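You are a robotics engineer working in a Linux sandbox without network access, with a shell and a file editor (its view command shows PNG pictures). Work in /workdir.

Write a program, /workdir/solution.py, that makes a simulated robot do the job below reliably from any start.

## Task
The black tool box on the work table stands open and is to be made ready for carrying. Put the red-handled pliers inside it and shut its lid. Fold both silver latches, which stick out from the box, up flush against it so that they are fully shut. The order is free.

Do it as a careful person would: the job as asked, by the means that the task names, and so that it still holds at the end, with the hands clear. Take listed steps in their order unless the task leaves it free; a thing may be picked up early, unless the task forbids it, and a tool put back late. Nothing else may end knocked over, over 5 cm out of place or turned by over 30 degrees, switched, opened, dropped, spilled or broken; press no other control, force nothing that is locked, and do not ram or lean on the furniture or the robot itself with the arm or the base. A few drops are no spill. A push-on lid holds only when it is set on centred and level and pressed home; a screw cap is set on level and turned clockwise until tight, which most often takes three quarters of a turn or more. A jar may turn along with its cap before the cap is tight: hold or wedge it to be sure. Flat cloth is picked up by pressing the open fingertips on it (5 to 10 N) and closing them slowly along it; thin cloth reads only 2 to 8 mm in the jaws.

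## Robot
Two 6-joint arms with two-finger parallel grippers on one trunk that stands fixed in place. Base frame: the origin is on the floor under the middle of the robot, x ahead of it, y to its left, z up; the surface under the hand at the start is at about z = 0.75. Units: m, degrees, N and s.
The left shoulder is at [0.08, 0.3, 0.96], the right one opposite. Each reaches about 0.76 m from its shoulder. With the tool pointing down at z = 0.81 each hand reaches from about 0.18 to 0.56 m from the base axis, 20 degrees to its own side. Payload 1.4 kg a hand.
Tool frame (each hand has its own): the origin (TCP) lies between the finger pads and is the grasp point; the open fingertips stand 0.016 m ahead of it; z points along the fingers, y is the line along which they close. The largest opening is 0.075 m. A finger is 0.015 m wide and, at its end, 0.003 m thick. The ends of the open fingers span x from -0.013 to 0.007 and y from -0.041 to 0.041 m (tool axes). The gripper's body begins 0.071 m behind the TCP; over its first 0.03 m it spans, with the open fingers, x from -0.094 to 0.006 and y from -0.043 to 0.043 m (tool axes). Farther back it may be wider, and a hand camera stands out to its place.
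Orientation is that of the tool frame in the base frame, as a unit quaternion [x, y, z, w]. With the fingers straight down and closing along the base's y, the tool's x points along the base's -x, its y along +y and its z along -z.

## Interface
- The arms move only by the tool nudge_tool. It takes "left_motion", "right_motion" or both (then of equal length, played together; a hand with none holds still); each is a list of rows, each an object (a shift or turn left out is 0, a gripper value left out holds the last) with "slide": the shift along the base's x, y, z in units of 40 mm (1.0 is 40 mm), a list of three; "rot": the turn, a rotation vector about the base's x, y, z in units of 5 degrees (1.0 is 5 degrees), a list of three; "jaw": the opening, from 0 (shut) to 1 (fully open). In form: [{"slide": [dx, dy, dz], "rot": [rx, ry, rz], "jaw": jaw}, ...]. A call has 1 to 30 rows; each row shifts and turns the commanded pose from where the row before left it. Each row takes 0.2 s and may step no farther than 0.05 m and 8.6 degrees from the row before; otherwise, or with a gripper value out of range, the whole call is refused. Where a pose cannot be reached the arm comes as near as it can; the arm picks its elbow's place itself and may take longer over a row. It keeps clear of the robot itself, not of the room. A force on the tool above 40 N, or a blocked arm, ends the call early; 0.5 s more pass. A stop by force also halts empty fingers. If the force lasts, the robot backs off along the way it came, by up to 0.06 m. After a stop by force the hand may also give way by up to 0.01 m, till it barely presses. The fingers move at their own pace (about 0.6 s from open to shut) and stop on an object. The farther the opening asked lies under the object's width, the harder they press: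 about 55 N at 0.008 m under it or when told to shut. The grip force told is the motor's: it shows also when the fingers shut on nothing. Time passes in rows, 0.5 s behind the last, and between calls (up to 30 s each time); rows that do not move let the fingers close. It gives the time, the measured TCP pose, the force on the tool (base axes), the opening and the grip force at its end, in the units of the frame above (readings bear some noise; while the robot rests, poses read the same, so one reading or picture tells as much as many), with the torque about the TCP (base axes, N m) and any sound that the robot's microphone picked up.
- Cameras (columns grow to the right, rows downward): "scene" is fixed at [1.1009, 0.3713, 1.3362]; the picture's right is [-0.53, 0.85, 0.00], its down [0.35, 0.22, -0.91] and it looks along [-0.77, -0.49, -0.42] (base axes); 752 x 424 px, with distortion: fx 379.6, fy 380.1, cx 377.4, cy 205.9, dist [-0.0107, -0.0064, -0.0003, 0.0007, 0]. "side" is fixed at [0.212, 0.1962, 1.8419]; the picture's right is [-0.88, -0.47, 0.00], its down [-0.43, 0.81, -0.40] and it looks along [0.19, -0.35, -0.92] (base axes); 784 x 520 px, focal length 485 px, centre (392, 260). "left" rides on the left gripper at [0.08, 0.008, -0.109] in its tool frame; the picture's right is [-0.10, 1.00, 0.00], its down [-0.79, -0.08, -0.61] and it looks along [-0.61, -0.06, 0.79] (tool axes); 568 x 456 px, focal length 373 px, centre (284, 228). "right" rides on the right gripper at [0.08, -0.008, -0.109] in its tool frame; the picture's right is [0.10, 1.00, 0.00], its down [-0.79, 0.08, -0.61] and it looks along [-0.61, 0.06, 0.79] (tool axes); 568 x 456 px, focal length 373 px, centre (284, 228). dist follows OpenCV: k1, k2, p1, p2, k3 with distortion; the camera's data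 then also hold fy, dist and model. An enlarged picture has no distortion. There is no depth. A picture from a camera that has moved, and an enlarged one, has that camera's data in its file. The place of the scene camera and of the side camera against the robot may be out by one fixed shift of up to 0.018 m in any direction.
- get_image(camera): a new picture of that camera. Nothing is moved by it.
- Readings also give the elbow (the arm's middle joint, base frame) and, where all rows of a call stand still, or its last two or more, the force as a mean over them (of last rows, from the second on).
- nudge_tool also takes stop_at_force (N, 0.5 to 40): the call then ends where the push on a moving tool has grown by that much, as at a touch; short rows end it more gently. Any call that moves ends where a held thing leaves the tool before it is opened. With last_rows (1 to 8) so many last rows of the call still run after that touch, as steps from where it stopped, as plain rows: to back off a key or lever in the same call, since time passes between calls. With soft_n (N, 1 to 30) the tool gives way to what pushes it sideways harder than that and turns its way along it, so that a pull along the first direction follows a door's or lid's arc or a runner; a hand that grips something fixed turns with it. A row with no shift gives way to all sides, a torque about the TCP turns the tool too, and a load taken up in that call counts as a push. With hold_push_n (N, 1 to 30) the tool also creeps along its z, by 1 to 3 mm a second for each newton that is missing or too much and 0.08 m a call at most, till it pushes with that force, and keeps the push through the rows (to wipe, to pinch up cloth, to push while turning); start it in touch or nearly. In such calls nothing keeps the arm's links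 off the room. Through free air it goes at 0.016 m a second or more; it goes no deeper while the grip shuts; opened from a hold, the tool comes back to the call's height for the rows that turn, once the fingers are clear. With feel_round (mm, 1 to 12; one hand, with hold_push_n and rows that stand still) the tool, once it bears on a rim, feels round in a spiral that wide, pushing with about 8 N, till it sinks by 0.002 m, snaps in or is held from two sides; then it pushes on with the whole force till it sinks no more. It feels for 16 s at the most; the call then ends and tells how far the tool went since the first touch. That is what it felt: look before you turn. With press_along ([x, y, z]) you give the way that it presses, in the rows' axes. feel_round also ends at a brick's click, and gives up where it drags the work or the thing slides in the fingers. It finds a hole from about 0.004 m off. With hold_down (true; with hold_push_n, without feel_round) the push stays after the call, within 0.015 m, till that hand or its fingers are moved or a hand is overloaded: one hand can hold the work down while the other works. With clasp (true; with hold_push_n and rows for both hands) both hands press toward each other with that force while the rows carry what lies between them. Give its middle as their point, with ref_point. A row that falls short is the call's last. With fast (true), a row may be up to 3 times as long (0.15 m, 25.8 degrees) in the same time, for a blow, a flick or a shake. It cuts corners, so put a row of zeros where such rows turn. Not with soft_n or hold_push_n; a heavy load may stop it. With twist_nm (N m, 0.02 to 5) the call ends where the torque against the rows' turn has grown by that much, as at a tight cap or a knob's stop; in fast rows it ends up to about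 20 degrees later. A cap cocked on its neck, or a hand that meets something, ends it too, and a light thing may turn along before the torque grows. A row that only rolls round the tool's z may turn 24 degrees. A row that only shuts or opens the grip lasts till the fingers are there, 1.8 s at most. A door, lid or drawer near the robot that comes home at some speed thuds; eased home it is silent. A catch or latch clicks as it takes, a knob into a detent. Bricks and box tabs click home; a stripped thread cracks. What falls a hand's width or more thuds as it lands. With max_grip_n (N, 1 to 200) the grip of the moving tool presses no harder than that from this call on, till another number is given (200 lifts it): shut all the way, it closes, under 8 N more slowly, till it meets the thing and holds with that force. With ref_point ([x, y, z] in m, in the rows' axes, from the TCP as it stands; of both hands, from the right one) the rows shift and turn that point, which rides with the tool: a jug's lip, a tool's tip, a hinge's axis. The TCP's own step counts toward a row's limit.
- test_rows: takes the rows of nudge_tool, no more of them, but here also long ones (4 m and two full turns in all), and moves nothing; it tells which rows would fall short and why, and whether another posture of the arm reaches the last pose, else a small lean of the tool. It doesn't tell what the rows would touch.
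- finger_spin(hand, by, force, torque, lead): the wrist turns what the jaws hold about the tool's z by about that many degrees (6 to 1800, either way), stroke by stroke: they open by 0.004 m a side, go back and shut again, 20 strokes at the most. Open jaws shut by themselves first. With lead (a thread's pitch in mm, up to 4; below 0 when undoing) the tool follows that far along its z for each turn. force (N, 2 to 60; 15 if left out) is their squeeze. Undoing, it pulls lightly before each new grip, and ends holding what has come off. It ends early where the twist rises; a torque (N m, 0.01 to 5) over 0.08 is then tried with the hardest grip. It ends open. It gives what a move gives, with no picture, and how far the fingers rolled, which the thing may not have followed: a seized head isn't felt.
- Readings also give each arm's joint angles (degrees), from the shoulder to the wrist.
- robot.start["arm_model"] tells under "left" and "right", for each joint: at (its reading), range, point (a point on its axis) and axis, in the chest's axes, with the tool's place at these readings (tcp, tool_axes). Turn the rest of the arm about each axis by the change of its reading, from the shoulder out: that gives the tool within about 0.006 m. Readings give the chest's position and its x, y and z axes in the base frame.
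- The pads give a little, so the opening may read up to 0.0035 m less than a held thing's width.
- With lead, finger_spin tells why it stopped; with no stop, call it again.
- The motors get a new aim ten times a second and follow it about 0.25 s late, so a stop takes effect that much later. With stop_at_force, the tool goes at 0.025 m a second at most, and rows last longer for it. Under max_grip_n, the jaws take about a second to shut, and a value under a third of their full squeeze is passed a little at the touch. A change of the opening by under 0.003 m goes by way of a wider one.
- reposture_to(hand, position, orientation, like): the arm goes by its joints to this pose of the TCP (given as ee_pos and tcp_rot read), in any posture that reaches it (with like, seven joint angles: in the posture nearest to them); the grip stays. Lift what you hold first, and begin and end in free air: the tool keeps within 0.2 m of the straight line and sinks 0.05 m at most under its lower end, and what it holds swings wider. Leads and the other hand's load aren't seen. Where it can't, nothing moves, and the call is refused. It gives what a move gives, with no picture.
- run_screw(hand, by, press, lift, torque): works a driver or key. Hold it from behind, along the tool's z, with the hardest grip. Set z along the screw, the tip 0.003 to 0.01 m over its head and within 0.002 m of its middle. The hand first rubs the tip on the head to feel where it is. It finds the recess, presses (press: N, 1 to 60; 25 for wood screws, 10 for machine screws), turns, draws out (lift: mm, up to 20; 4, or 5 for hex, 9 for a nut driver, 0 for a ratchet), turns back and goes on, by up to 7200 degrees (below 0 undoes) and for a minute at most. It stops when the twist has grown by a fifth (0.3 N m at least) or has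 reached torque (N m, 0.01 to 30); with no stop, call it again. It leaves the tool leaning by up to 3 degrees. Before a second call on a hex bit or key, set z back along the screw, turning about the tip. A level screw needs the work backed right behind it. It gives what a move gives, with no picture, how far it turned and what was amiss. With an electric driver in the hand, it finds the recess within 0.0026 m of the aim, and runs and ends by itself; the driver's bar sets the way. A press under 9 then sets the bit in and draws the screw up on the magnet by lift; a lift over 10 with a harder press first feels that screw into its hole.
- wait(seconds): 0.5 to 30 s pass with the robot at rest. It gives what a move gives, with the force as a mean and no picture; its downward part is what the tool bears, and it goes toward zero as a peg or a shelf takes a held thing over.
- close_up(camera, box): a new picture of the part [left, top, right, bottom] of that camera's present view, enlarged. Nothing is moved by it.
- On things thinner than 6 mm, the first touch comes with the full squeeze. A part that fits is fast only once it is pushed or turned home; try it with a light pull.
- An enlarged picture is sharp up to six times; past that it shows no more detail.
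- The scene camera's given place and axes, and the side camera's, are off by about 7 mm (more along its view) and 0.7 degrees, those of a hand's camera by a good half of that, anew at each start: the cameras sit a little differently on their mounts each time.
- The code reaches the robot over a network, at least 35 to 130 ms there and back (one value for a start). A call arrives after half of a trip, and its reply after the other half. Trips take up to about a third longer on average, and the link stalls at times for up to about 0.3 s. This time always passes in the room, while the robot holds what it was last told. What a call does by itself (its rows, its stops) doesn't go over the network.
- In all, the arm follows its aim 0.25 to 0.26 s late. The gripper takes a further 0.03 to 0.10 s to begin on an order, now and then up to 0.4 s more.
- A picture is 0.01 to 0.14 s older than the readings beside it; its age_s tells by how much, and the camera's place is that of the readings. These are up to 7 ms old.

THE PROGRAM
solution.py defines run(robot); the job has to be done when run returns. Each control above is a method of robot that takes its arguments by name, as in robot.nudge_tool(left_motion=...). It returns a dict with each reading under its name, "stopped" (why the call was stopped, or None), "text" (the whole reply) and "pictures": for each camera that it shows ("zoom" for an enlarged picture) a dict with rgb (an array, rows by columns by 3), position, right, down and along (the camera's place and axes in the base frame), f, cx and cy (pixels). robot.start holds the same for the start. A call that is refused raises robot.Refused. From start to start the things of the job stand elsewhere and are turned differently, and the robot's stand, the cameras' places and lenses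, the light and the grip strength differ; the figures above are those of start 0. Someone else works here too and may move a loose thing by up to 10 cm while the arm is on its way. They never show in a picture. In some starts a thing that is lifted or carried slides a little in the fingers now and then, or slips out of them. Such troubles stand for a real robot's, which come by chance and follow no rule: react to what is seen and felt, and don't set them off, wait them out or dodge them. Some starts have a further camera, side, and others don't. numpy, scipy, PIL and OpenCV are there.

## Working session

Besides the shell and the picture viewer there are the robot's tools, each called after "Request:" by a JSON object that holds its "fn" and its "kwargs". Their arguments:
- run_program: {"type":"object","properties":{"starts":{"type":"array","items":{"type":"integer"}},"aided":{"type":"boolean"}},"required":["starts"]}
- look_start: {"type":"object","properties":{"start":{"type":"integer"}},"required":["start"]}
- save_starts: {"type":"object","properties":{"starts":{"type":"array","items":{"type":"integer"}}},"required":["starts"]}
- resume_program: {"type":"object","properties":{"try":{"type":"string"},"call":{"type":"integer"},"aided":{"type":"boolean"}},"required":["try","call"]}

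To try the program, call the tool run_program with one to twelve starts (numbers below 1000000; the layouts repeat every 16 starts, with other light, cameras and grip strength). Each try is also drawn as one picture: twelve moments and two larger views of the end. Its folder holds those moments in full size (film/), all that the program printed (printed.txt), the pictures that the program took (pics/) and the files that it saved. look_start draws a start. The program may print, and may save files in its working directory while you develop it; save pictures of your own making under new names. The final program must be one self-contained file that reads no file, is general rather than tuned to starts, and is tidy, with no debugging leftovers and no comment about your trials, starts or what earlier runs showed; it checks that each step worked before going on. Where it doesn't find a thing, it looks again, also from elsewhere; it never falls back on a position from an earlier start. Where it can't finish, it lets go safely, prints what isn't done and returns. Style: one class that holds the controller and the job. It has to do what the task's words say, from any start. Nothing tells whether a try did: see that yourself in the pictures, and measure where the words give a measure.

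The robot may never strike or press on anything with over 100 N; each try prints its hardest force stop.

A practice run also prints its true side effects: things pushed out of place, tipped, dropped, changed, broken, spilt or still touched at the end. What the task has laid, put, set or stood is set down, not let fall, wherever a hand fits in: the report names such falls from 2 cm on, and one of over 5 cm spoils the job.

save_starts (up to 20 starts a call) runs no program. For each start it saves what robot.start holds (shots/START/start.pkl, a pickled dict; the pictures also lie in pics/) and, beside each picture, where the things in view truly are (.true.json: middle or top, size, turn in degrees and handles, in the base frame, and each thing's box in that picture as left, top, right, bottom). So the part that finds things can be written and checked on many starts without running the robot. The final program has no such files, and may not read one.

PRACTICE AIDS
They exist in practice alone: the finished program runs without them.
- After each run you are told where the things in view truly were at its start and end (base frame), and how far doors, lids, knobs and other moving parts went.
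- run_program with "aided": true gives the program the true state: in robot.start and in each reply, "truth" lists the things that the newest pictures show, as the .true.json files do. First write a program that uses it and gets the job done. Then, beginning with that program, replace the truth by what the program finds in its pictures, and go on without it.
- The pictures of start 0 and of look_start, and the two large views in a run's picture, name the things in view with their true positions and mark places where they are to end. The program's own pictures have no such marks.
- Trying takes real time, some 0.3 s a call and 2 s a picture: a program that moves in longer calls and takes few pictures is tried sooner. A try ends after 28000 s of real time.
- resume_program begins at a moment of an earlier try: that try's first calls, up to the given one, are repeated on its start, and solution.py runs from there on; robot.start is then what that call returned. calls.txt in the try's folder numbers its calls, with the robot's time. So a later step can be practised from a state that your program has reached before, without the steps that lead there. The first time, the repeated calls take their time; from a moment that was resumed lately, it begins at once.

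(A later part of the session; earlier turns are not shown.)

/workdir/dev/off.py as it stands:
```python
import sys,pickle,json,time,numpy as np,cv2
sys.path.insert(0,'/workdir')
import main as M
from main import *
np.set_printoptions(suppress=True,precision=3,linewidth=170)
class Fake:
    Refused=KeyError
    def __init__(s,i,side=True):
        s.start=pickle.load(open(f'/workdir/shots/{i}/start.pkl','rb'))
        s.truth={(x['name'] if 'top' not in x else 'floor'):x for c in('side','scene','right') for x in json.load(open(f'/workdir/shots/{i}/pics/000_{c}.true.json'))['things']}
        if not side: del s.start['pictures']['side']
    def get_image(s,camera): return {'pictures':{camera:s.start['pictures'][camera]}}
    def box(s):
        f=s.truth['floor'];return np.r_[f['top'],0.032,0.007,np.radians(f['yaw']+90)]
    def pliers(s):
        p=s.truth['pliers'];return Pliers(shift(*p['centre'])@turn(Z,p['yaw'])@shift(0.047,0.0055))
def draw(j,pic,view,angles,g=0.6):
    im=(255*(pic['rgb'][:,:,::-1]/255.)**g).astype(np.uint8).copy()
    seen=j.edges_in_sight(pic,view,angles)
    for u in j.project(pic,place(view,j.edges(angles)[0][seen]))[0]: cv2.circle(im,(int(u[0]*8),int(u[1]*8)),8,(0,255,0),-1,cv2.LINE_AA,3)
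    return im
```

```bash
cd /workdir && sed -n 1026,1545p main.py
```

```text
    def spot_pliers(self, picture, near=None, raised=0.0):
        """The best match for the pliers on the table or in the box, anywhere or near where they were."""
        centre, half = ((0.42, 0.0), (0.3, 0.55)) if near is None else (middle(near)[:2], (0.11, 0.11))
        matches = self.match_pliers(picture, shift(*centre, self.table + PLIERS_MIDDLE + raised), half)
        if near is None or any(map(self.in_box, [near, *matches])):
            inside = self.match_pliers(picture, self.box @ shift(z=PLIERS_MIDDLE), (0.01, 0.1))
            matches = [match for match in matches if not self.in_box(match)] + inside
        heading = np.zeros(3) if near is None else near.pose[:3, X]
        return max(matches, key=lambda match: match.score * np.sqrt(match.shown) + 0.06 * match.pose[:3, X] @ heading)

    def in_box(self, pliers):
        """Whether the pliers lie between the box's walls."""
        return bool((abs(place(inv(self.box), outline(pliers))[:, :2]) < (DEPTH + 0.01, LENGTH + 0.01)).all())

    def inspect_pliers(self, side, pliers, before=None):
        """Looks from close by for the pliers that are thought to lie there; returns them or None."""
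        x, y = grid(np.linspace(-0.14, 0.06, 9), (-0.04, -0.02, 0.02, 0.04))
        for _ in range(3):
            near = None if before is None else self.inverse(side, before)[0]
            points = place(pliers.pose, np.hstack([x, y, 0 * x]))
            self.travel(side, self.viewpoint(side, points, np.arange(len(x)), near, from_above=True))
            picture = self.take_picture(side)
            self.observe(picture)
            seen = self.spot_pliers(picture, pliers)
            if not likely(seen):
                return None
            if sure(seen) or seen.score > 0.68 and seen.shown > 0.4 and norm(middle(seen) - middle(pliers)) < 0.02:
                return seen
            pliers, before = seen, None
        return None

    def survey(self):
        """Yields pictures of the table and the box's floor: first the fixed cameras', then the hands'."""
        for side in SIDES:
            self.park(side)
        for camera in self.fixed_cameras:
            yield self.take_picture(camera)
        x, y = grid(np.arange(0.12, 0.7, 0.035), np.arange(-0.55, 0.56, 0.035))
        points = np.hstack([x, y, 0 * x + self.table + 0.02])
        distance = {side: norm((points - self.shoulder[side])[:, :2], axis=1) for side in SIDES}
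        unseen = np.ones(len(points), bool)
        for _ in range(10):
            wanted = {side: unseen & (distance[side] < np.minimum(0.55, distance[other(side)] + 0.1)) for side in SIDES}
            side = max(reversed(SIDES), key=lambda side: wanted[side].sum())
            if wanted[side].sum() < 6:
                return
            self.park(other(side))
            self.travel(side, self.viewpoint(side, points[wanted[side]], np.arange(wanted[side].sum())))
            picture = self.take_picture(side)
            self.observe(picture)
            eye = self.camera_pose(picture)
            framed = self.project(picture, place(inv(eye), points) * (1.1, 1.1, 1))[1]
            unseen &= ~(framed & self.unblocked(points, eye[:3, 3], self.solids(), self.robot_balls()))
            yield picture

    def distance_to(self, side, pliers):
        """From a shoulder to the pliers, seen from above."""
        return norm((middle(pliers) - self.shoulder[side])[:2])

    def find_pliers(self):
        """Finds the pliers, where they were last or else anywhere, and makes sure of them from close by."""
        def guesses():
            if self.pliers:
                yield self.pliers
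            yield from (match for match in map(self.spot_pliers, self.survey()) if likely(match))

        for guess in guesses():
            side, stowed = min(SIDES, key=lambda side: self.distance_to(side, guess)), self.in_box(guess)
            if stowed or self.distance_to(side, guess) < 0.65:
                self.park(other(side))
                self.pliers = self.inspect_pliers(side, guess) or (guess if stowed and sure(guess) else None)
                if self.pliers:
                    return
        raise RuntimeError("the pliers were not found")

    # ------------------------------------------------------------------ putting the pliers in

    @staticmethod
    def hold(pitch, lean=0.0, jaw=OPEN):
        """The tool over a point of the pliers, facing their jaws, with its fingertips level with their underside."""
        lift = 0.01 * abs(np.sin(np.radians(pitch))) + jaw / 2 * abs(np.sin(np.radians(lean))) - PLIERS_MIDDLE
        return shift(z=lift) @ leaning(0, pitch, lean) @ FINGERTIP

    def plan_hold(self, side, jaw, places, half=0, ease=None):
        """The best way down to a place along the pliers, or along one half of them: (merit, side, path, jaw) or None.

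        A hold to carry them by (with ease) is more upright than one to slide them by.
        """
        def build(along, pitch, lean, skew, flip, slant_x, slant_y):
            heights = np.array([0.13, 0.09, 0.05, 0.012, 0])
            paths = (self.pliers.pose @ turn(Z, -half * self.pliers.spread / 2) @ shift(along, half * HANDLE[1][Y])
                     @ turn(Z, 180 * (flip > 0) + skew)
                     @ shift(slant_x * heights * (heights > 0.02), slant_y * np.maximum(heights - 0.03, 0), heights)
                     @ self.hold(pitch, lean, jaw))
            cost = 0.012 * abs(pitch) + 0.05 * (abs(lean) + abs(skew)) + 0.5 * np.hypot(slant_x, slant_y) + abs(half)
            if ease:
                cost += 0.07 * abs(lean) + 40 * abs(along - PLIERS_BALANCE) - np.interp(pitch, PITCHES, ease)
            return paths, cost

        limits = np.array((PITCHES[-1], 8, 0, 1, 0.8, 0.6) if ease else (50, 25, 20, 1, 1, 1))
        plan = self.search(build, [places, *zip(-limits, limits)], (side,), jaw, ("table",))
        return plan and (*plan, jaw)

    def plan_grasp(self, sides):
        """The best way to take both handles: (merit, side, path, jaw) or None."""
        places = [along for along in np.arange(-0.075, -0.046, 0.002) if breadth(self.pliers, along - 0.01) < 0.062]
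        if not places:
            return None
        for side in set(sides) - set(self.ease):
            loads = [Pliers(inv(shift(PLIERS_BALANCE) @ self.hold(pitch))) for pitch in PITCHES]
            self.ease[side] = [(self.plan_setting_down(side, load) or [-10])[0] for load in loads]
        return best_of(self.plan_hold(side, OPEN, (places[0], places[-1]), ease=self.ease[side]) for side in sides)

    def plan_tugging(self, sides):
        """The best way to pinch the neck or the jaws, which shuts the pliers, or else one handle."""
        holds = [(min(OPEN, breadth(self.pliers, -0.026) + 0.022), (-0.026, -0.016), 0),
                 (min(OPEN, breadth(self.pliers, 0.026) + 0.022), (0.014, 0.026), 0),
                 (PINCH, (-0.115, -0.07), 1), (PINCH, (-0.115, -0.07), -1)]
        return best_of(self.plan_hold(side, *hold) for side in sides for hold in holds)

    def plan_setting_down(self, side, load):
        """The best way down into the box for pliers that lie so in the hand: (merit, side, path) or None."""
        way = (self.box[:2, 3] - self.shoulder[side][:2]) @ self.box[:2, :2]
        outward = turn(Z, np.degrees(np.arctan2(way[Y], way[X])))
        heights = np.array([0.23, 0.18, 0.13, 0.09, 0.05, 0.012, 0])

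        def build(x, y, roll, tilt, lean, slant_x, slant_y, rearing):
            end = outward @ leaning(0, tilt, lean) @ turn(Z, roll)
            hanging = place(end @ FINGERTIP, outline(load))[..., Z]
            tips = place(end, [(0, -HELD / 2, 0), (0, HELD / 2, 0)])[..., Z]
            lift = np.maximum(PLIERS_MIDDLE - hanging.min(-1), 0.002 - tips.min(-1))
            reared = outward @ turn(Y, -rearing * (heights / heights[0]) ** 2) @ inv(outward) @ end
            paths = self.box @ shift(x + slant_x * heights, y + slant_y * heights, lift + heights) @ reared @ FINGERTIP
            fall = lift + hanging.mean(-1) - PLIERS_MIDDLE
            cost = 25 * fall + 100 * np.maximum(fall - 0.014, 0) + 0.3 * np.hypot(slant_x, slant_y) + 0.005 * rearing
            return paths, cost

        bounds = ((-0.06, 0.06), (-0.14, 0.14), (-115, 115), (-10, 50), (-30, 30), (-0.7, 0.7), (-0.9, 0.9), (0, 45))
        return self.search(build, bounds, (side,), HELD + 0.012, ("floor", "table"), load=load)

    def pick_up(self):
        """Grasps the pliers and lifts them; returns the hand, or None if they had to be tugged into shape first."""
        sides = [side for side in SIDES if self.distance_to(side, self.pliers) < 0.6]
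        plan = self.plan_grasp(sides) or self.plan_tugging(sides)
        if not plan:
            self.obstacles.clear()
            raise RuntimeError("no hand can get at the pliers")
        side, above = plan[1], plan[2][0]
        self.park(other(side))
        self.sight_box(side, above)
        self.pliers = self.inspect_pliers(side, self.pliers, above)
        if not self.pliers:
            raise RuntimeError("the pliers are no longer where they were")
        grasping = self.plan_grasp([side])
        plan = grasping or self.plan_tugging([side])
        if not plan:
            raise RuntimeError(f"the {side} hand cannot get at the pliers")
        width = self.seize(*plan[1:])
        if not grasping:
            self.tug(side)
            return None
        if abs(width - HELD) > 0.012:
            self.grip(side, OPEN)
            raise RuntimeError("the pliers were not caught by both handles")
        load = inv(self.tool(side)) @ self.pliers.pose
        self.load[side] = Pliers(shift(y=-load[Y, 3]) @ load)
        self.lift_out(side)
        return side

    def seize(self, side, path, jaw):
        """Goes down the path and shuts the fingers on the pliers; returns their width.

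        A look on the way centres the fingers. A look at the table, whose height is then felt,
        places them along the pliers, and tells whether it is the table that they have met.
        """
        self.travel(side, path[0], jaw)
        self.move(side, path[1], pace=0.02)
        if not self.sink(side, path[2]):
            self.note_obstacle(side)
        path = inv(self.pliers.pose) @ path
        self.follow_pliers(self.spot_pliers(self.take_picture(side), self.pliers), lengthwise=False)
        self.settle(side, self.pliers.pose @ path[2], most=0.012)
        for _ in range(3):
            if self.sink(side, self.pliers.pose @ path[3]):
                self.touch_down(side, self.pliers.pose @ path[3], 0.045, give=0.007)
            felt = self.pliers.pose[Z, 3] - self.miss(side, self.pliers.pose @ path[4])[Z]
            raised = felt - self.table - PLIERS_MIDDLE
            picture = self.take_picture(side)
            touched, below = (self.spot_pliers(picture, self.pliers, height) for height in (raised, 0.0))
            held_up = raised > 0.01 and below.score > touched.score
            self.follow_pliers(below if held_up else touched)
            along, across, _ = (inv(self.pliers.pose) @ self.tool(side) - path[4])[:3, 3]
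            if held_up and (abs(across) < 0.008 or raised > 0.028):
                self.note_obstacle(side)
            if abs(along) < 0.009 and abs(across) < 0.01 and not held_up:
                return self.grip(side, 0.0)
            self.move(side, shift(z=0.025) @ self.tool(side), pace=0.01)
            self.settle(side, shift(z=0.015) @ self.pliers.pose @ path[3], within=0.001)
        raise RuntimeError("the fingers do not come down around the pliers")

    def follow_pliers(self, seen, lengthwise=True):
        """Takes up where a look from right over the pliers has shown them, if that is near where they were."""
        change = inv(self.pliers.pose) @ seen.pose
        if not likely(seen):
            raise RuntimeError("the pliers are no longer where they were")
        if (abs(change[:2, 3]) > (0.045, 0.022)).any() or change[X, X] < 0.96 or seen.spread > self.pliers.spread + 12:
            self.pliers = seen
            raise RuntimeError("the pliers have moved")
        change[X, 3] *= lengthwise
        self.pliers = self.pliers._replace(pose=self.pliers.pose @ change)

    def note_obstacle(self, side):
        """Marks the thing that holds the hand up, on the side that the torque points to, and gives up this go."""
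        torque = self.reading[side + "_ft_torque"]
        along, across = np.array([-torque[Y], torque[X], 0]) @ self.pliers.pose[:3, :2]
        if abs(across) > 0.5 * abs(along):
            heading, distance = 90 * np.sign(across), self.jaw[side] / 2 + 0.008
        else:
            heading, distance = 180 * (along < 0), 0.05
        x, y = (inv(self.pliers.pose) @ self.tool(side))[:2, 3]
        self.obstacles.append(self.pliers.pose @ shift(x, y, -PLIERS_MIDDLE) @ turn(Z, heading)
                              @ shift(distance + OBSTACLE[X], 0, OBSTACLE[Z]))
        raise RuntimeError("something lies too close beside the pliers")

    def tug(self, side):
        """Slides the pinched pliers to where they lie most freely: off an obstacle, else to or from the box."""
        way, lengths = (self.box[:3, 3] - middle(self.pliers)) * (1, 1, 0), np.linspace(-0.06, 0.12, 10)
        for frame in self.obstacles:
            if distances(middle(self.pliers), frame, OBSTACLE) < 0.07:
                way, lengths = -frame[:3, X], np.linspace(0.04, 0.06, 3)
        slides = shift(*(lengths[:, None] * way / norm(way)).T)
        raised = place(slides, outline(self.pliers)) + (0, 0, CLUTTER)
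        free = np.min([distances(raised, frame, half) for frame, half, name in zip(*self.solids())
                       if name != "table"], 0)
        joints, room = self.inverse(side, slides @ self.tool(side))
        fits = (room > 2) & (self.clearance(side, joints, PINCH, self.solids(), ("table",)) > 0.005)
        slide = slides[np.argmax(free.mean(1) + free.min(1) + fits)]
        self.move(side, shift(z=0.003) @ slide @ self.tool(side), pace=0.008)
        self.pliers = moved(self.pliers, slide)
        self.release(side)
        self.back_off(side)

    def lift_out(self, side):
        """Lifts the pliers, after drawing them sideways if something stands over them."""
        def build(x, y, slant_x, slant_y):
            heights, drawn = np.array([0.012, 0.012, 0.05, 0.1, 0.15, 0.2]), np.array([0, 1, 1, 1, 1, 1])
            paths = shift(x * drawn + slant_x * heights, y * drawn + slant_y * heights, heights) @ self.tool(side)
            return paths, 10 * np.hypot(x, y) + 0.5 * np.hypot(slant_x, slant_y)

        bounds = ((-0.1, 0.1), (-0.1, 0.1), (-0.6, 0.6), (-0.6, 0.6))
        plan = self.search(build, bounds, (side,), HELD, ("table",), load=self.load[side], least=-0.01)
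        if not plan:
            raise RuntimeError("the pliers cannot be lifted from there")
        self.way_up = plan[2]
        self.move(side, self.way_up, pace=0.015)

    def holds(self, side):
        """Whether the hand still has the pliers; if not, they are taken to lie under it."""
        if self.load[side] is not None and self.reading[side + "_grip_width"] < 0.008:
            self.pliers, self.load[side] = self.lying_below(side), None
        return self.load[side] is not None

    def lying_below(self, side):
        """The held pliers, as they would lie on the table right under the hand."""
        pose = self.tool(side) @ self.load[side].pose
        heading = np.degrees(np.arctan2(pose[Y, X], pose[X, X]))
        return Pliers(shift(*pose[:2, 3], self.table + PLIERS_MIDDLE) @ turn(Z, heading))

    def set_down(self, side):
        """Carries the pliers over the box, lowers them till they rest on its floor and lets go."""
        self.find_box()
        plan = self.plan_setting_down(side, self.load[side])
        if not plan:
            raise RuntimeError("there is no way to set the pliers down in the box")
        path, box = plan[2], self.box
        self.travel(side, path[0], pace=0.025)
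        if not self.observe(self.take_picture(side)):
            self.find_box()
        if not self.holds(side) or norm((self.box - box)[:3, 3]) > 0.025:
            raise RuntimeError("the pliers have slipped or the box has moved")
        path = self.box @ inv(box) @ path
        self.settle(side, path[0], within=0.004)
        self.move(side, path[1:-1], pace=0.012)
        self.let_go(side, path[-2])
        self.move(side, path[-3::-1], pace=0.02)

    def let_go(self, side, pose):
        """Lowers the pliers from the pose till they bear on what is under them, and opens the fingers a little."""
        self.touch_down(side, pose, 0.075, give=0.018)
        self.pliers, self.load[side] = self.lying_below(side), None
        self.release(side)

    def stow_pliers(self):
        """One go at the pliers; True once they are seen to lie in the box."""
        side = next((side for side in SIDES if self.holds(side)), None)
        if side is None:
            self.find_pliers()
            if self.in_box(self.pliers):
                return True
            side = self.pick_up()
        if side:
            self.set_down(side)
        return False

    # ------------------------------------------------------------------ shutting the lid

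    def lid_stages(self, angles):
        """The angles of all parts while the lid goes through these."""
        return np.where(np.arange(4) == LID, np.array(angles)[:, None], self.angles)

    def plan_lowering(self, angle, sides):
        """The best way to take the lid's edge between the open fingers and lower it: (merit, side, path) or None."""
        spots = np.array([(-0.055, LENGTH, -90), (-0.075, LENGTH, -90)]
                         + [(-DEPTH, y, 0) for y in (0.165, 0.055, -0.055, -0.165)]
                         + [(-0.075, -LENGTH, 90), (-0.055, -LENGTH, 90)])
        share, half = np.r_[0, np.linspace(0, 1, 11), 1, 1], (LID_TOP - HINGE[Z]) / 2
        overlap = np.interp(angle * (1 - share), (0, 20, WIDE_OPEN[LID]), (0.028, 0.04, 0.045))
        before, after = np.r_[overlap[0] + 0.033, np.zeros(13)], np.r_[np.zeros(12), 0.04, 0.075]

        def build(spot, first_skew, last_skew, first_dip, last_dip, flip):
            x, y, facing = np.moveaxis(spots[spot.astype(int)], -1, 0)
            skew, dip = first_skew + share * (last_skew - first_skew), first_dip + share * (last_dip - first_dip)
            slope = np.radians(dip)
            deep = overlap + OPEN / 2 * abs(np.sin(slope))
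            under = -half * np.cos(slope)
            over = np.maximum(np.tan(slope), 0) * (deep + half * np.sin(slope)) - under
            centre = np.where(share < 0.85, (under + over) / 2, under + OPEN / 2)
            angles = angle + share * (np.degrees(0.009 / (HINGE[X] - x)) - angle)
            paths = (self.box @ self.part_pose(LID, angles) @ shift(x, y, HINGE[Z] + half) @ turn(Z, facing + skew)
                     @ shift(-after) @ turn(Y, 90 + dip) @ shift(-centre, 0, deep - before)
                     @ turn(Z, 90 * np.sign(flip)) @ FINGERTIP)
            cost = 0.006 * (abs(first_skew) + abs(last_skew)) + 0.015 * (abs(first_dip) + last_dip) + 5 * (x + DEPTH)
            return paths, cost

        bounds = ((0, len(spots) - 0.01), (-35, 35), (-35, 35), (-25, 15), (0, 20), (-1, 1))
        touch = [()] + [("lid", "lid side")] * 9 + [("lid", "lid side", "body")] * 4
        return self.search(build, bounds, sides, touch=touch, angles=self.lid_stages(angle + share * (3 - angle)))

    def plan_drawing(self, angle):
        """The best way to pinch a side wall of the lid and draw it to the other hand: (merit, side, path) or None."""
        share = np.r_[0, np.linspace(0, 1, 6), 1]
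        angles = angle + share * (HANDOVER - angle)

        def build(end, x, first_dip, last_dip, flip):
            paths = (self.box @ self.part_pose(LID, angles) @ shift(x, np.sign(end) * (LENGTH - WALL / 2), HINGE[Z])
                     @ turn(Y, first_dip + share * (last_dip - first_dip))
                     @ shift(z=np.r_[-0.025, np.full(6, 0.026), -0.04]) @ turn(Z, 180 * (flip > 0)) @ FINGERTIP)
            return paths, 0.01 * abs(first_dip) + 0.015 * abs(last_dip - first_dip) + 8 * (x + DEPTH)

        bounds = ((-1, 1), (-0.075, -0.01), (-30, 30), (-30, 40), (-1, 1))
        sides = [side for side in SIDES if self.plan_lowering(HANDOVER, [other(side)])]
        return self.search(build, bounds, sides, PINCH, ("lid side",), self.lid_stages(angles))

    def aim_at_box(self, side, path):
        """Looks at the box from near the path's start and moves the path by what that has shown."""
        box = self.box
        self.park(other(side))
        self.sight_box(side, path[0])
        change = inv(box) @ self.box
        if norm(change[:3, 3]) > 0.025 or change[X, X] < 0.997:
            raise RuntimeError("the box is not where it was")
        return self.box @ inv(box) @ path

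    def shut_lid(self):
        """One go at the lid; True once it is seen to be shut."""
        angle = self.angles[LID]
        if angle < 2.5:
            return True
        lowering = self.plan_lowering(angle, self.free_hands)
        awkward = not (lowering and lowering[0] > 1.5 or self.drawn) and angle > HANDOVER + 15
        drawing = self.plan_drawing(angle) if awkward else None
        if not (lowering or drawing):
            raise RuntimeError("no hand can get at the lid")
        _, side, path = drawing or lowering
        path = self.aim_at_box(side, path)
        if abs(self.angles[LID] - angle) < 3:
            self.travel(side, path[0], PINCH if drawing else OPEN)
            self.settle(side, path[0])
            self.move(side, path[1], pace=0.012)
            (self.draw_lid if drawing else self.lower_lid)(side, path)
        return False

    def draw_lid(self, side, path):
        """Pinches the lid's wall, lightly so that it can pivot between the pads, draws it over and keeps holding it."""
        if self.grip(side, 0.0, force=12) < WALL / 2:
            raise RuntimeError("the lid's wall was not caught")
        self.move(side, path[2:-1], pace=0.008)
        self.drawn[side], self.angles[LID] = path, HANDOVER
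        self.box_may_have_slid(0.004)
        self.find_box(lid_moved=True)

    def leave_lid(self, side, put_back=False):
        """Lets go of the drawn lid: where it is, or after putting it back where it stood open."""
        path = self.drawn.pop(side)
        if put_back and self.reading[side + "_grip_width"] > WALL / 2:
            path = path[::-1]
            self.move(side, path[2:-1], pace=0.008)
            self.angles[LID] = WIDE_OPEN[LID]
        self.grip(side, PINCH)
        self.move(side, path[-1], pace=0.012)
        self.back_off(side)
        self.park(side)

    def lower_lid(self, side, path):
        """Lowers the lid, whose edge is between the open fingers, and slides them out from under it."""
        if self.drawn:
            self.leave_lid(other(side))
        self.trim[side] = np.zeros(3)
        self.move(side, path[2:8], pace=0.012)
        self.move(side, path[8:-2], pace=0.006)
        self.angles[LID] = 0.0
        self.move(side, path[-2:], pace=0.004)
        self.box_may_have_slid(0.004)
        self.find_box(lid_moved=True)
        self.check_part(side, LID)

    def check_part(self, side, part):
        """Measures how far the lid or a latch stands open, with that hand's camera and the fixed ones."""
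        self.back_off(side)
        pictures = [self.sight_box(side)] + [self.take_picture(camera) for camera in self.fixed_cameras]
        self.angles[part] = self.measure_angle(part, pictures)

    # ------------------------------------------------------------------ folding the latches

    def plan_folding(self, part):
        """The best hand and way for the shut fingers to get under a latch and wipe it up."""
        x, z = np.transpose(LATCH_TRACK)
        track = self.box @ shift(x, LATCH_PIVOTS[part - LEFT_LATCH][Y], z)

        def build(heading, tilt, roll):
            cost = 0.012 * abs(heading) + 0.025 * abs(tilt - 72) + 0.012 * abs(abs(roll) - 90)
            return track @ leaning(heading, tilt) @ turn(Z, roll) @ FINGERTIP, cost

        plan = self.search(build, ((-60, 60), (48, 85), (-125, 125)), jaw=0.0, touch=(PART_NAMES[part],))
        if not plan:
            raise RuntimeError(f"no hand can get at the {PART_NAMES[part]}")
        return plan[1:]

    def fold_latch(self, part):
        """One go at a latch, pushed on till it clicks; True once it is seen to be shut."""
        side, path = self.plan_folding(part)
        path = self.aim_at_box(side, path)
        self.travel(side, path[0], 0.0)
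        self.move(side, path[1], pace=0.02)
        self.settle(side, path[1])
        pushes = [shift(*(depth * self.box[:3, X])) @ path[-3] for depth in np.linspace(0.004, 0.032, 8)]
        for leg in (path[2:-2], *pushes):
            self.move(side, leg, pace=0.008)
            clicked = "click" in self.reading["text"]
            if clicked:
                break
        self.angles[part] = 0.0
        self.move(side, path[-1], pace=0.015)
        self.box_may_have_slid(0.003)
        self.check_part(side, part)
        if self.angles[part] < (20 if clicked else 6):
            self.angles[part] = 0.0
        return self.angles[part] == 0

    # ------------------------------------------------------------------ the job

    def get_ready(self):
        for side in SIDES:
            if self.tool(side)[Z, 3] < TABLE + 0.18:
                self.move(side, shift(-0.06, 0, 0.09) @ self.tool(side))
            self.park(side)
        self.find_box()
        return True

    def draw_back(self, put_down=False):
        """Takes the hands clear. Held pliers stay in the hand, or else are put down where they came from."""
        for side in [*self.free_hands, *self.drawn]:
            try:
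                if side in self.drawn:
                    self.leave_lid(side, put_back=True)
                if not self.holds(side) and self.jaw[side] == 0:
                    self.release(side)
                self.back_off(side)
                if self.holds(side) and put_down:
                    self.travel(side, self.way_up[-1], pace=0.025)
                    self.move(side, self.way_up[::-1], pace=0.015)
                    self.let_go(side, self.way_up[0])
                    self.back_off(side)
                if not self.holds(side):
                    self.park(side)
            except RuntimeError as trouble:
                print(f"While drawing back: {trouble}.")

    def achieve(self, step, *arguments):
        """Repeats a step till it has worked; after a mishap the hands draw clear and the box is looked at anew."""
        mishap = False
        for _ in range(9):
            try:
                if mishap and self.box_found:
                    self.draw_back()
                    self.box_may_have_slid(0.005)
                    self.find_box(lid_moved=True)
                mishap = False
                if step(*arguments):
                    return True
            except RuntimeError as trouble:
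                print(f"Trying again: {trouble}.")
                mishap = True
        return False

    def run(self):
        stowed = self.achieve(self.get_ready) and self.achieve(self.stow_pliers)
        shut = stowed and self.achieve(self.shut_lid)
        done = {"the pliers are not in the box": stowed, "the lid is not shut": shut}
        for part in (RIGHT_LATCH, LEFT_LATCH):
            done[f"the {PART_NAMES[part]} is not shut"] = shut and self.achieve(self.fold_latch, part)
        self.draw_back(put_down=True)
        if all(done.values()):
            print("Done: the pliers are in the box, and its lid and both latches are shut.")
        else:
            print("Not done: " + "; ".join(lack for lack, met in done.items() if not met) + ".")


def run(robot):
    ToolBoxPacker(robot).run()
```

```bash
cd /workdir && sed -n 292,340p main.py; cat dev/log.py; cat dev/rp.py; cat dev/mkres.py; cat dev/ed.py
```

```text
            edges += [(part, a, b) for a, b in zip(corners, corners[1:])]
        self.solid_part, self.solid_name, low, high = (np.array(column) for column in zip(*solids))
        self.solid_frame, self.solid_half = shift(*((low + high) / 2).T), abs(high - low) / 2
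        starts, steps, parts, numbers = [], [], [], []
        for number, (part, a, b) in enumerate(edges):
            count = int(norm(np.subtract(b, a)) / (0.014 if part <= LID else 0.006))
            starts.append(np.linspace(a, b, 2 * count + 1)[1::2])
            steps += [np.subtract(b, a) / count] * count
            parts += [part] * count
            numbers += [number] * count
        self.edge_point, self.edge_step = np.vstack(starts), np.array(steps)
        self.edge_part, self.edge_number = np.array(parts), np.array(numbers)

    @staticmethod
    def part_pose(part, angle):
        """Where the lid or a latch stands in the box's frame when it is open by that angle."""
        pivot = np.array(HINGE if part == LID else LATCH_PIVOTS[part - LEFT_LATCH])
        return shift(*pivot) @ turn(Y, angle if part == LID else -np.asarray(angle)) @ shift(*-pivot)

    def part_poses(self, angles):
        return np.array([np.eye(4)] + [self.part_pose(part, angles[part]) for part in range(LID, RIGHT_LATCH + 1)])

    def edges(self, angles):
        """The points on the box's edges and the step from each to the next, in the box's frame."""
        poses = self.part_poses(angles)[self.edge_part]
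        points = np.einsum("nij,nj->ni", poses[:, :3, :3], self.edge_point) + poses[:, :3, 3]
        return points, np.einsum("nij,nj->ni", poses[:, :3, :3], self.edge_step)

    @staticmethod
    def box_from(vector):
        x, y, z, roll, pitch, yaw = np.moveaxis(vector, -1, 0)
        return shift(x, y, z) @ turn(Z, np.degrees(yaw)) @ turn(Y, np.degrees(pitch)) @ turn(X, np.degrees(roll))

    @property
    def box(self):
        return self.box_from(self.state[0])

    @property
    def table(self):
        """The table's height: that of the box's lower end."""
        if not self.box_found:
            return TABLE
        return place(self.box, [(0, -LENGTH, BOTTOM), (0, LENGTH, BOTTOM)])[:, Z].min()

    def solids(self, angles=None, box=None, floor=0.0):
        """The frames, half sizes and names of all that is in the way, with the table raised by floor."""
        low, high = np.transpose(TRUNK + (((-2, -2, 0), (2, 2, self.table + floor)),), (1, 0, 2))
        frames, halves, names = shift(*((low + high) / 2).T), (high - low) / 2, np.array(["trunk", "trunk", "table"])
        for frame in self.obstacles:


# ---- development logging
import pickle, time, traceback
NO_SIDE = @NOSIDE@
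_log = open('log.txt', 'w')
def L(*a): print(*a, file=_log, flush=True)
np.set_printoptions(suppress=True, precision=3, linewidth=200)
class Dev(ToolBoxPacker):
    shots = []; depth = 0; truth = {}
    def note(self, r):
        for x in r.get('truth', []): self.truth[x['name'] if 'top' not in x else 'floor'] = x
    def tr(self):
        t = self.truth
        if not all(k in t for k in ('tool box', 'tool box lid', 'left catch', 'right catch')): return ''
        return f"lid {t['tool box lid']['now']} L {t['left catch']['now']} R {t['right catch']['now']} box {t['tool box']['centre']} pl {t.get('pliers',{}).get('centre')} {t.get('pliers',{}).get('yaw')} tilt {t.get('pliers',{}).get('tilt')}"
    def play(self, side, rows, **o):
        aim = self.aim[side]
        try: super().play(side, rows, **o)
        finally:
            r = self.reading; self.note(r); d = to_vector(inv(shift(*aim[:3, 3])) @ self.read_pose(side) @ inv(inv(shift(*aim[:3, 3])) @ aim))
            tip = (inv(self.box) @ self.tool(side) @ inv(FINGERTIP))[:3, 3]
            extra = [l for l in r['text'].split('\n') if 'heard' in l or 'reach' in l]
            L('  ' * self.depth + f"{side[0]} t{r['time_s']} n{len(rows)} tip {tip} err {np.round(d[:3]*1000)} {np.round(np.degrees(d[3:]),1)} trim {np.round(self.trim[side]*1000)} F {r[side+'_force']} T {r[side+'_ft_torque']} w {r[side+'_grip_width']}", r['stopped'] or '', extra or '', '|', self.tr())
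    def take_picture(self, camera):
        p = super().take_picture(camera)
        keep = {k: getattr(self, k) for k in ('state', 'covariance', 'angles', 'box_found', 'pliers', 'load', 'jaw', 'last_look', 'obstacles')}
        keep['pliers'] = self.pliers and tuple(self.pliers); keep['load'] = {k: v and tuple(v) for k, v in self.load.items()}
        keep['reading'] = {k: v for k, v in self.reading.items() if k != 'pictures'}
        self.shots.append(pickle.dumps((camera, {k: v for k, v in p.items() if k not in ('rgb', 'light')}, cv2.imencode('.png', p['rgb'])[1], keep, self.truth)))
        L('  ' * self.depth + f'picture #{len(self.shots)-1} {camera}')
        return p
    def fuse(self, picture, fit, limit=np.inf):
        ok = super().fuse(picture, fit, limit)
        if not ok: L('  ' * self.depth + 'SURPRISE ' + picture['name'])
        return ok
    def observe(self, picture, anywhere=False, lids=()):
        f = super().observe(picture, anywhere, lids)
        L('  ' * self.depth + f"observe {picture['name']} {anywhere}", f and f"q {f['fitted'].sum()/f['expected'].sum():.2f} n {f['expected'].round()} ang {f['angles'].round(1)}", 'box', self.state[0, :3], np.degrees(self.state[0, 3:]).round(1), (np.degrees(self.joint_errors(picture['name'])).round(1).tolist(), (self.shoulder_error(picture['name']) * 1000).round().tolist()) if picture['name'] in SIDES else '')
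        return f
    def spot_pliers(self, picture, near=None, raised=0.0):
        m = super().spot_pliers(picture, near, raised)
        L('  ' * self.depth + f"spot {picture['name']} score {m.score:.2f} shown {m.shown:.2f} at {middle(m)} {np.degrees(np.arctan2(m.pose[1,0],m.pose[0,0])):.1f} spread {m.spread:.0f} raised {raised:.3f}")
        return m
    def measure_angle(self, part, pictures):
        m = super().measure_angle(part, pictures)
        L('  ' * self.depth + f"angle {PART_NAMES[part]} {m}")
        return m
    def search(self, *a, **k):
        p = super().search(*a, **k)
        L('  ' * self.depth + 'search', p and (round(float(p[0]), 2), p[1], np.degrees(self.inverse(p[1], p[2][[0, -1]])[0]).round().tolist()))
        return p
def _wrap(name):
    inner = getattr(ToolBoxPacker, name)
    def outer(self, *a, **k):
        L('  ' * self.depth + name, [x for x in a if isinstance(x, (str, int))]); self.depth += 1
        try: return inner(self, *a, **k)
        except RuntimeError as e: L('  ' * self.depth + '!!', e); raise
        finally: self.depth -= 1
    setattr(Dev, name, outer)
for _n in 'restate_aim sink note_obstacle travel back_off settle touch_down find_box sight_box find_pliers inspect_pliers pick_up seize tug lift_out aim_at_box set_down let_go stow_pliers shut_lid draw_lid leave_lid lower_lid fold_latch check_part draw_back'.split():
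    if hasattr(ToolBoxPacker, _n): _wrap(_n)
def run(robot):
    if NO_SIDE: robot.start['pictures'].pop('side', None)
    j = Dev(robot); j.note(robot.start)
    try: j.run()
    except Exception: L(traceback.format_exc()); print(traceback.format_exc()[-600:])
    pickle.dump(({k: v for k, v in robot.start.items()}, j.shots), open('shots.pkl', 'wb'))
    print('t', j.reading['time_s'], 'cpu', round(time.process_time()))
import sys,pickle,time,numpy as np,cv2
sys.path.insert(0,'/workdir')
from main import *
from off import draw
class R:
    Refused=KeyError
    def __init__(s,start): s.start=start
def shots(run):
    import glob
    return pickle.load(open(glob.glob(f'/workdir/runs/{int(str(run).split(":")[0]):03d}_start'+(str(run).split(":")+['*'])[1])[0]+'/shots.pkl','rb'))
def restore(data,k):
    cam,p,png,keep,truth=pickle.loads(data[1][k]);j=ToolBoxPacker(R(data[0]))
    C=j.covariance
    for a,v in keep.items(): setattr(j,a,v)
    if len(j.state)==7:
        j.state=np.vstack([j.state,np.zeros(6)]);C=np.eye(48)*1e-8;C[:42,:42]=j.covariance;j.covariance=C
    j.pliers=j.pliers and Pliers(*j.pliers);j.load={k:v and Pliers(*v) for k,v in j.load.items()}
    p['rgb']=cv2.imdecode(png,1)
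    p['light']=cv2.GaussianBlur(np.log(p['rgb'].astype(np.float32).mean(2)+12),(0,0),0.7)
    return j,p,truth
def montage(ims,cols,out):
    H=max(i.shape[0] for i in ims);W=max(i.shape[1] for i in ims);o=[]
    for i in ims:
        c=np.zeros((H,W,3),np.uint8);c[:i.shape[0],:i.shape[1]]=i;o.append(c)
    while len(o)%cols:o.append(o[0]*0)
    cv2.imwrite(out,np.vstack([np.hstack(o[k:k+cols]) for k in range(0,len(o),cols)]),[cv2.IMWRITE_JPEG_QUALITY,88])
if __name__=='__main__':
    d=shots(sys.argv[1]);ims=[]
    for k in map(int,sys.argv[3:]):
        j,p,t=restore(d,k)
        im=draw(j,p,inv(j.camera_pose(p))@j.box,j.angles) if j.box_found else p['rgb'][:,:,::-1].copy()
        if 'b' in sys.argv[2]:
            P=np.array([(0.17,y,z) for y in np.arange(-.44,.44,.01) for z in(0.8,0.87)])
            u,ok=j.project(p,place(inv(j.camera_pose(p)),P))
            for a in u[ok]: cv2.circle(im,(int(a[0]),int(a[1])),1,(255,0,255),-1)
        cv2.putText(im,f"#{k} {p['name']}",(4,16),0,0.5,(0,255,255),1);ims.append(im)
    montage(ims,int(sys.argv[2][0]),'/workdir/v/a.jpg')
# python mkres.py 15:110 k body.py  -> solution.py that restores the state of picture k and runs body(j)
import sys,pickle,base64,zlib,numpy as np
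from rp import shots
start,sh=shots(sys.argv[1]);cam,p,png,keep,truth=pickle.loads(sh[int(sys.argv[2])])
start=dict(start);start['pictures']={k:{**v,'rgb':np.zeros_like(v['rgb'])} for k,v in start['pictures'].items()}
blob=base64.b64encode(zlib.compress(pickle.dumps((start,keep)))).decode()
s=open('/workdir/main.py').read()+open('/workdir/dev/log.py').read().replace('@NOSIDE@','False')+'\n'+open(sys.argv[3]).read()+f'''
import base64,zlib
class Shim:
    def __init__(s,r,start): s.r=r;s.start=start
    def __getattr__(s,n): return getattr(s.r,n)
def run(robot):
    start,keep=pickle.loads(zlib.decompress(base64.b64decode({blob!r})))
    j=Dev(Shim(robot,start))
    for a,v in keep.items(): setattr(j,a,v)
    j.pliers=j.pliers and Pliers(*j.pliers);j.load={{k:v and Pliers(*v) for k,v in j.load.items()}}
    j.reading=robot.start if 'left_ee_pos' in robot.start else j.reading
    j.aim={{s:j.read_pose(s) for s in SIDES}}
    try: body(j)
    except Exception: L(traceback.format_exc()); print(traceback.format_exc()[-600:])
    pickle.dump((start, j.shots), open('shots.pkl', 'wb'))
'''
open('/workdir/solution.py','w').write(s)
import re
def method(s,name,new):
    """replace method `name` (with decorators) by text new"""
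    m=re.search(r'(    @\w+\n)*    def '+name+r'\(.*?(?=\n    @|\n    def |\n    # ---|\n\ndef )',s,re.S)
    assert m,name
    return s[:m.start()]+(new.strip('\n')+'\n' if new else '')+s[m.end()+(0 if new else 1):]
def rep(s,a,b):
    assert s.count(a)==1,(s.count(a),a)
    return s.replace(a,b)
def load(): return open('/workdir/main.py').read()
def save(s): open('/workdir/main.py','w').write(s)
```

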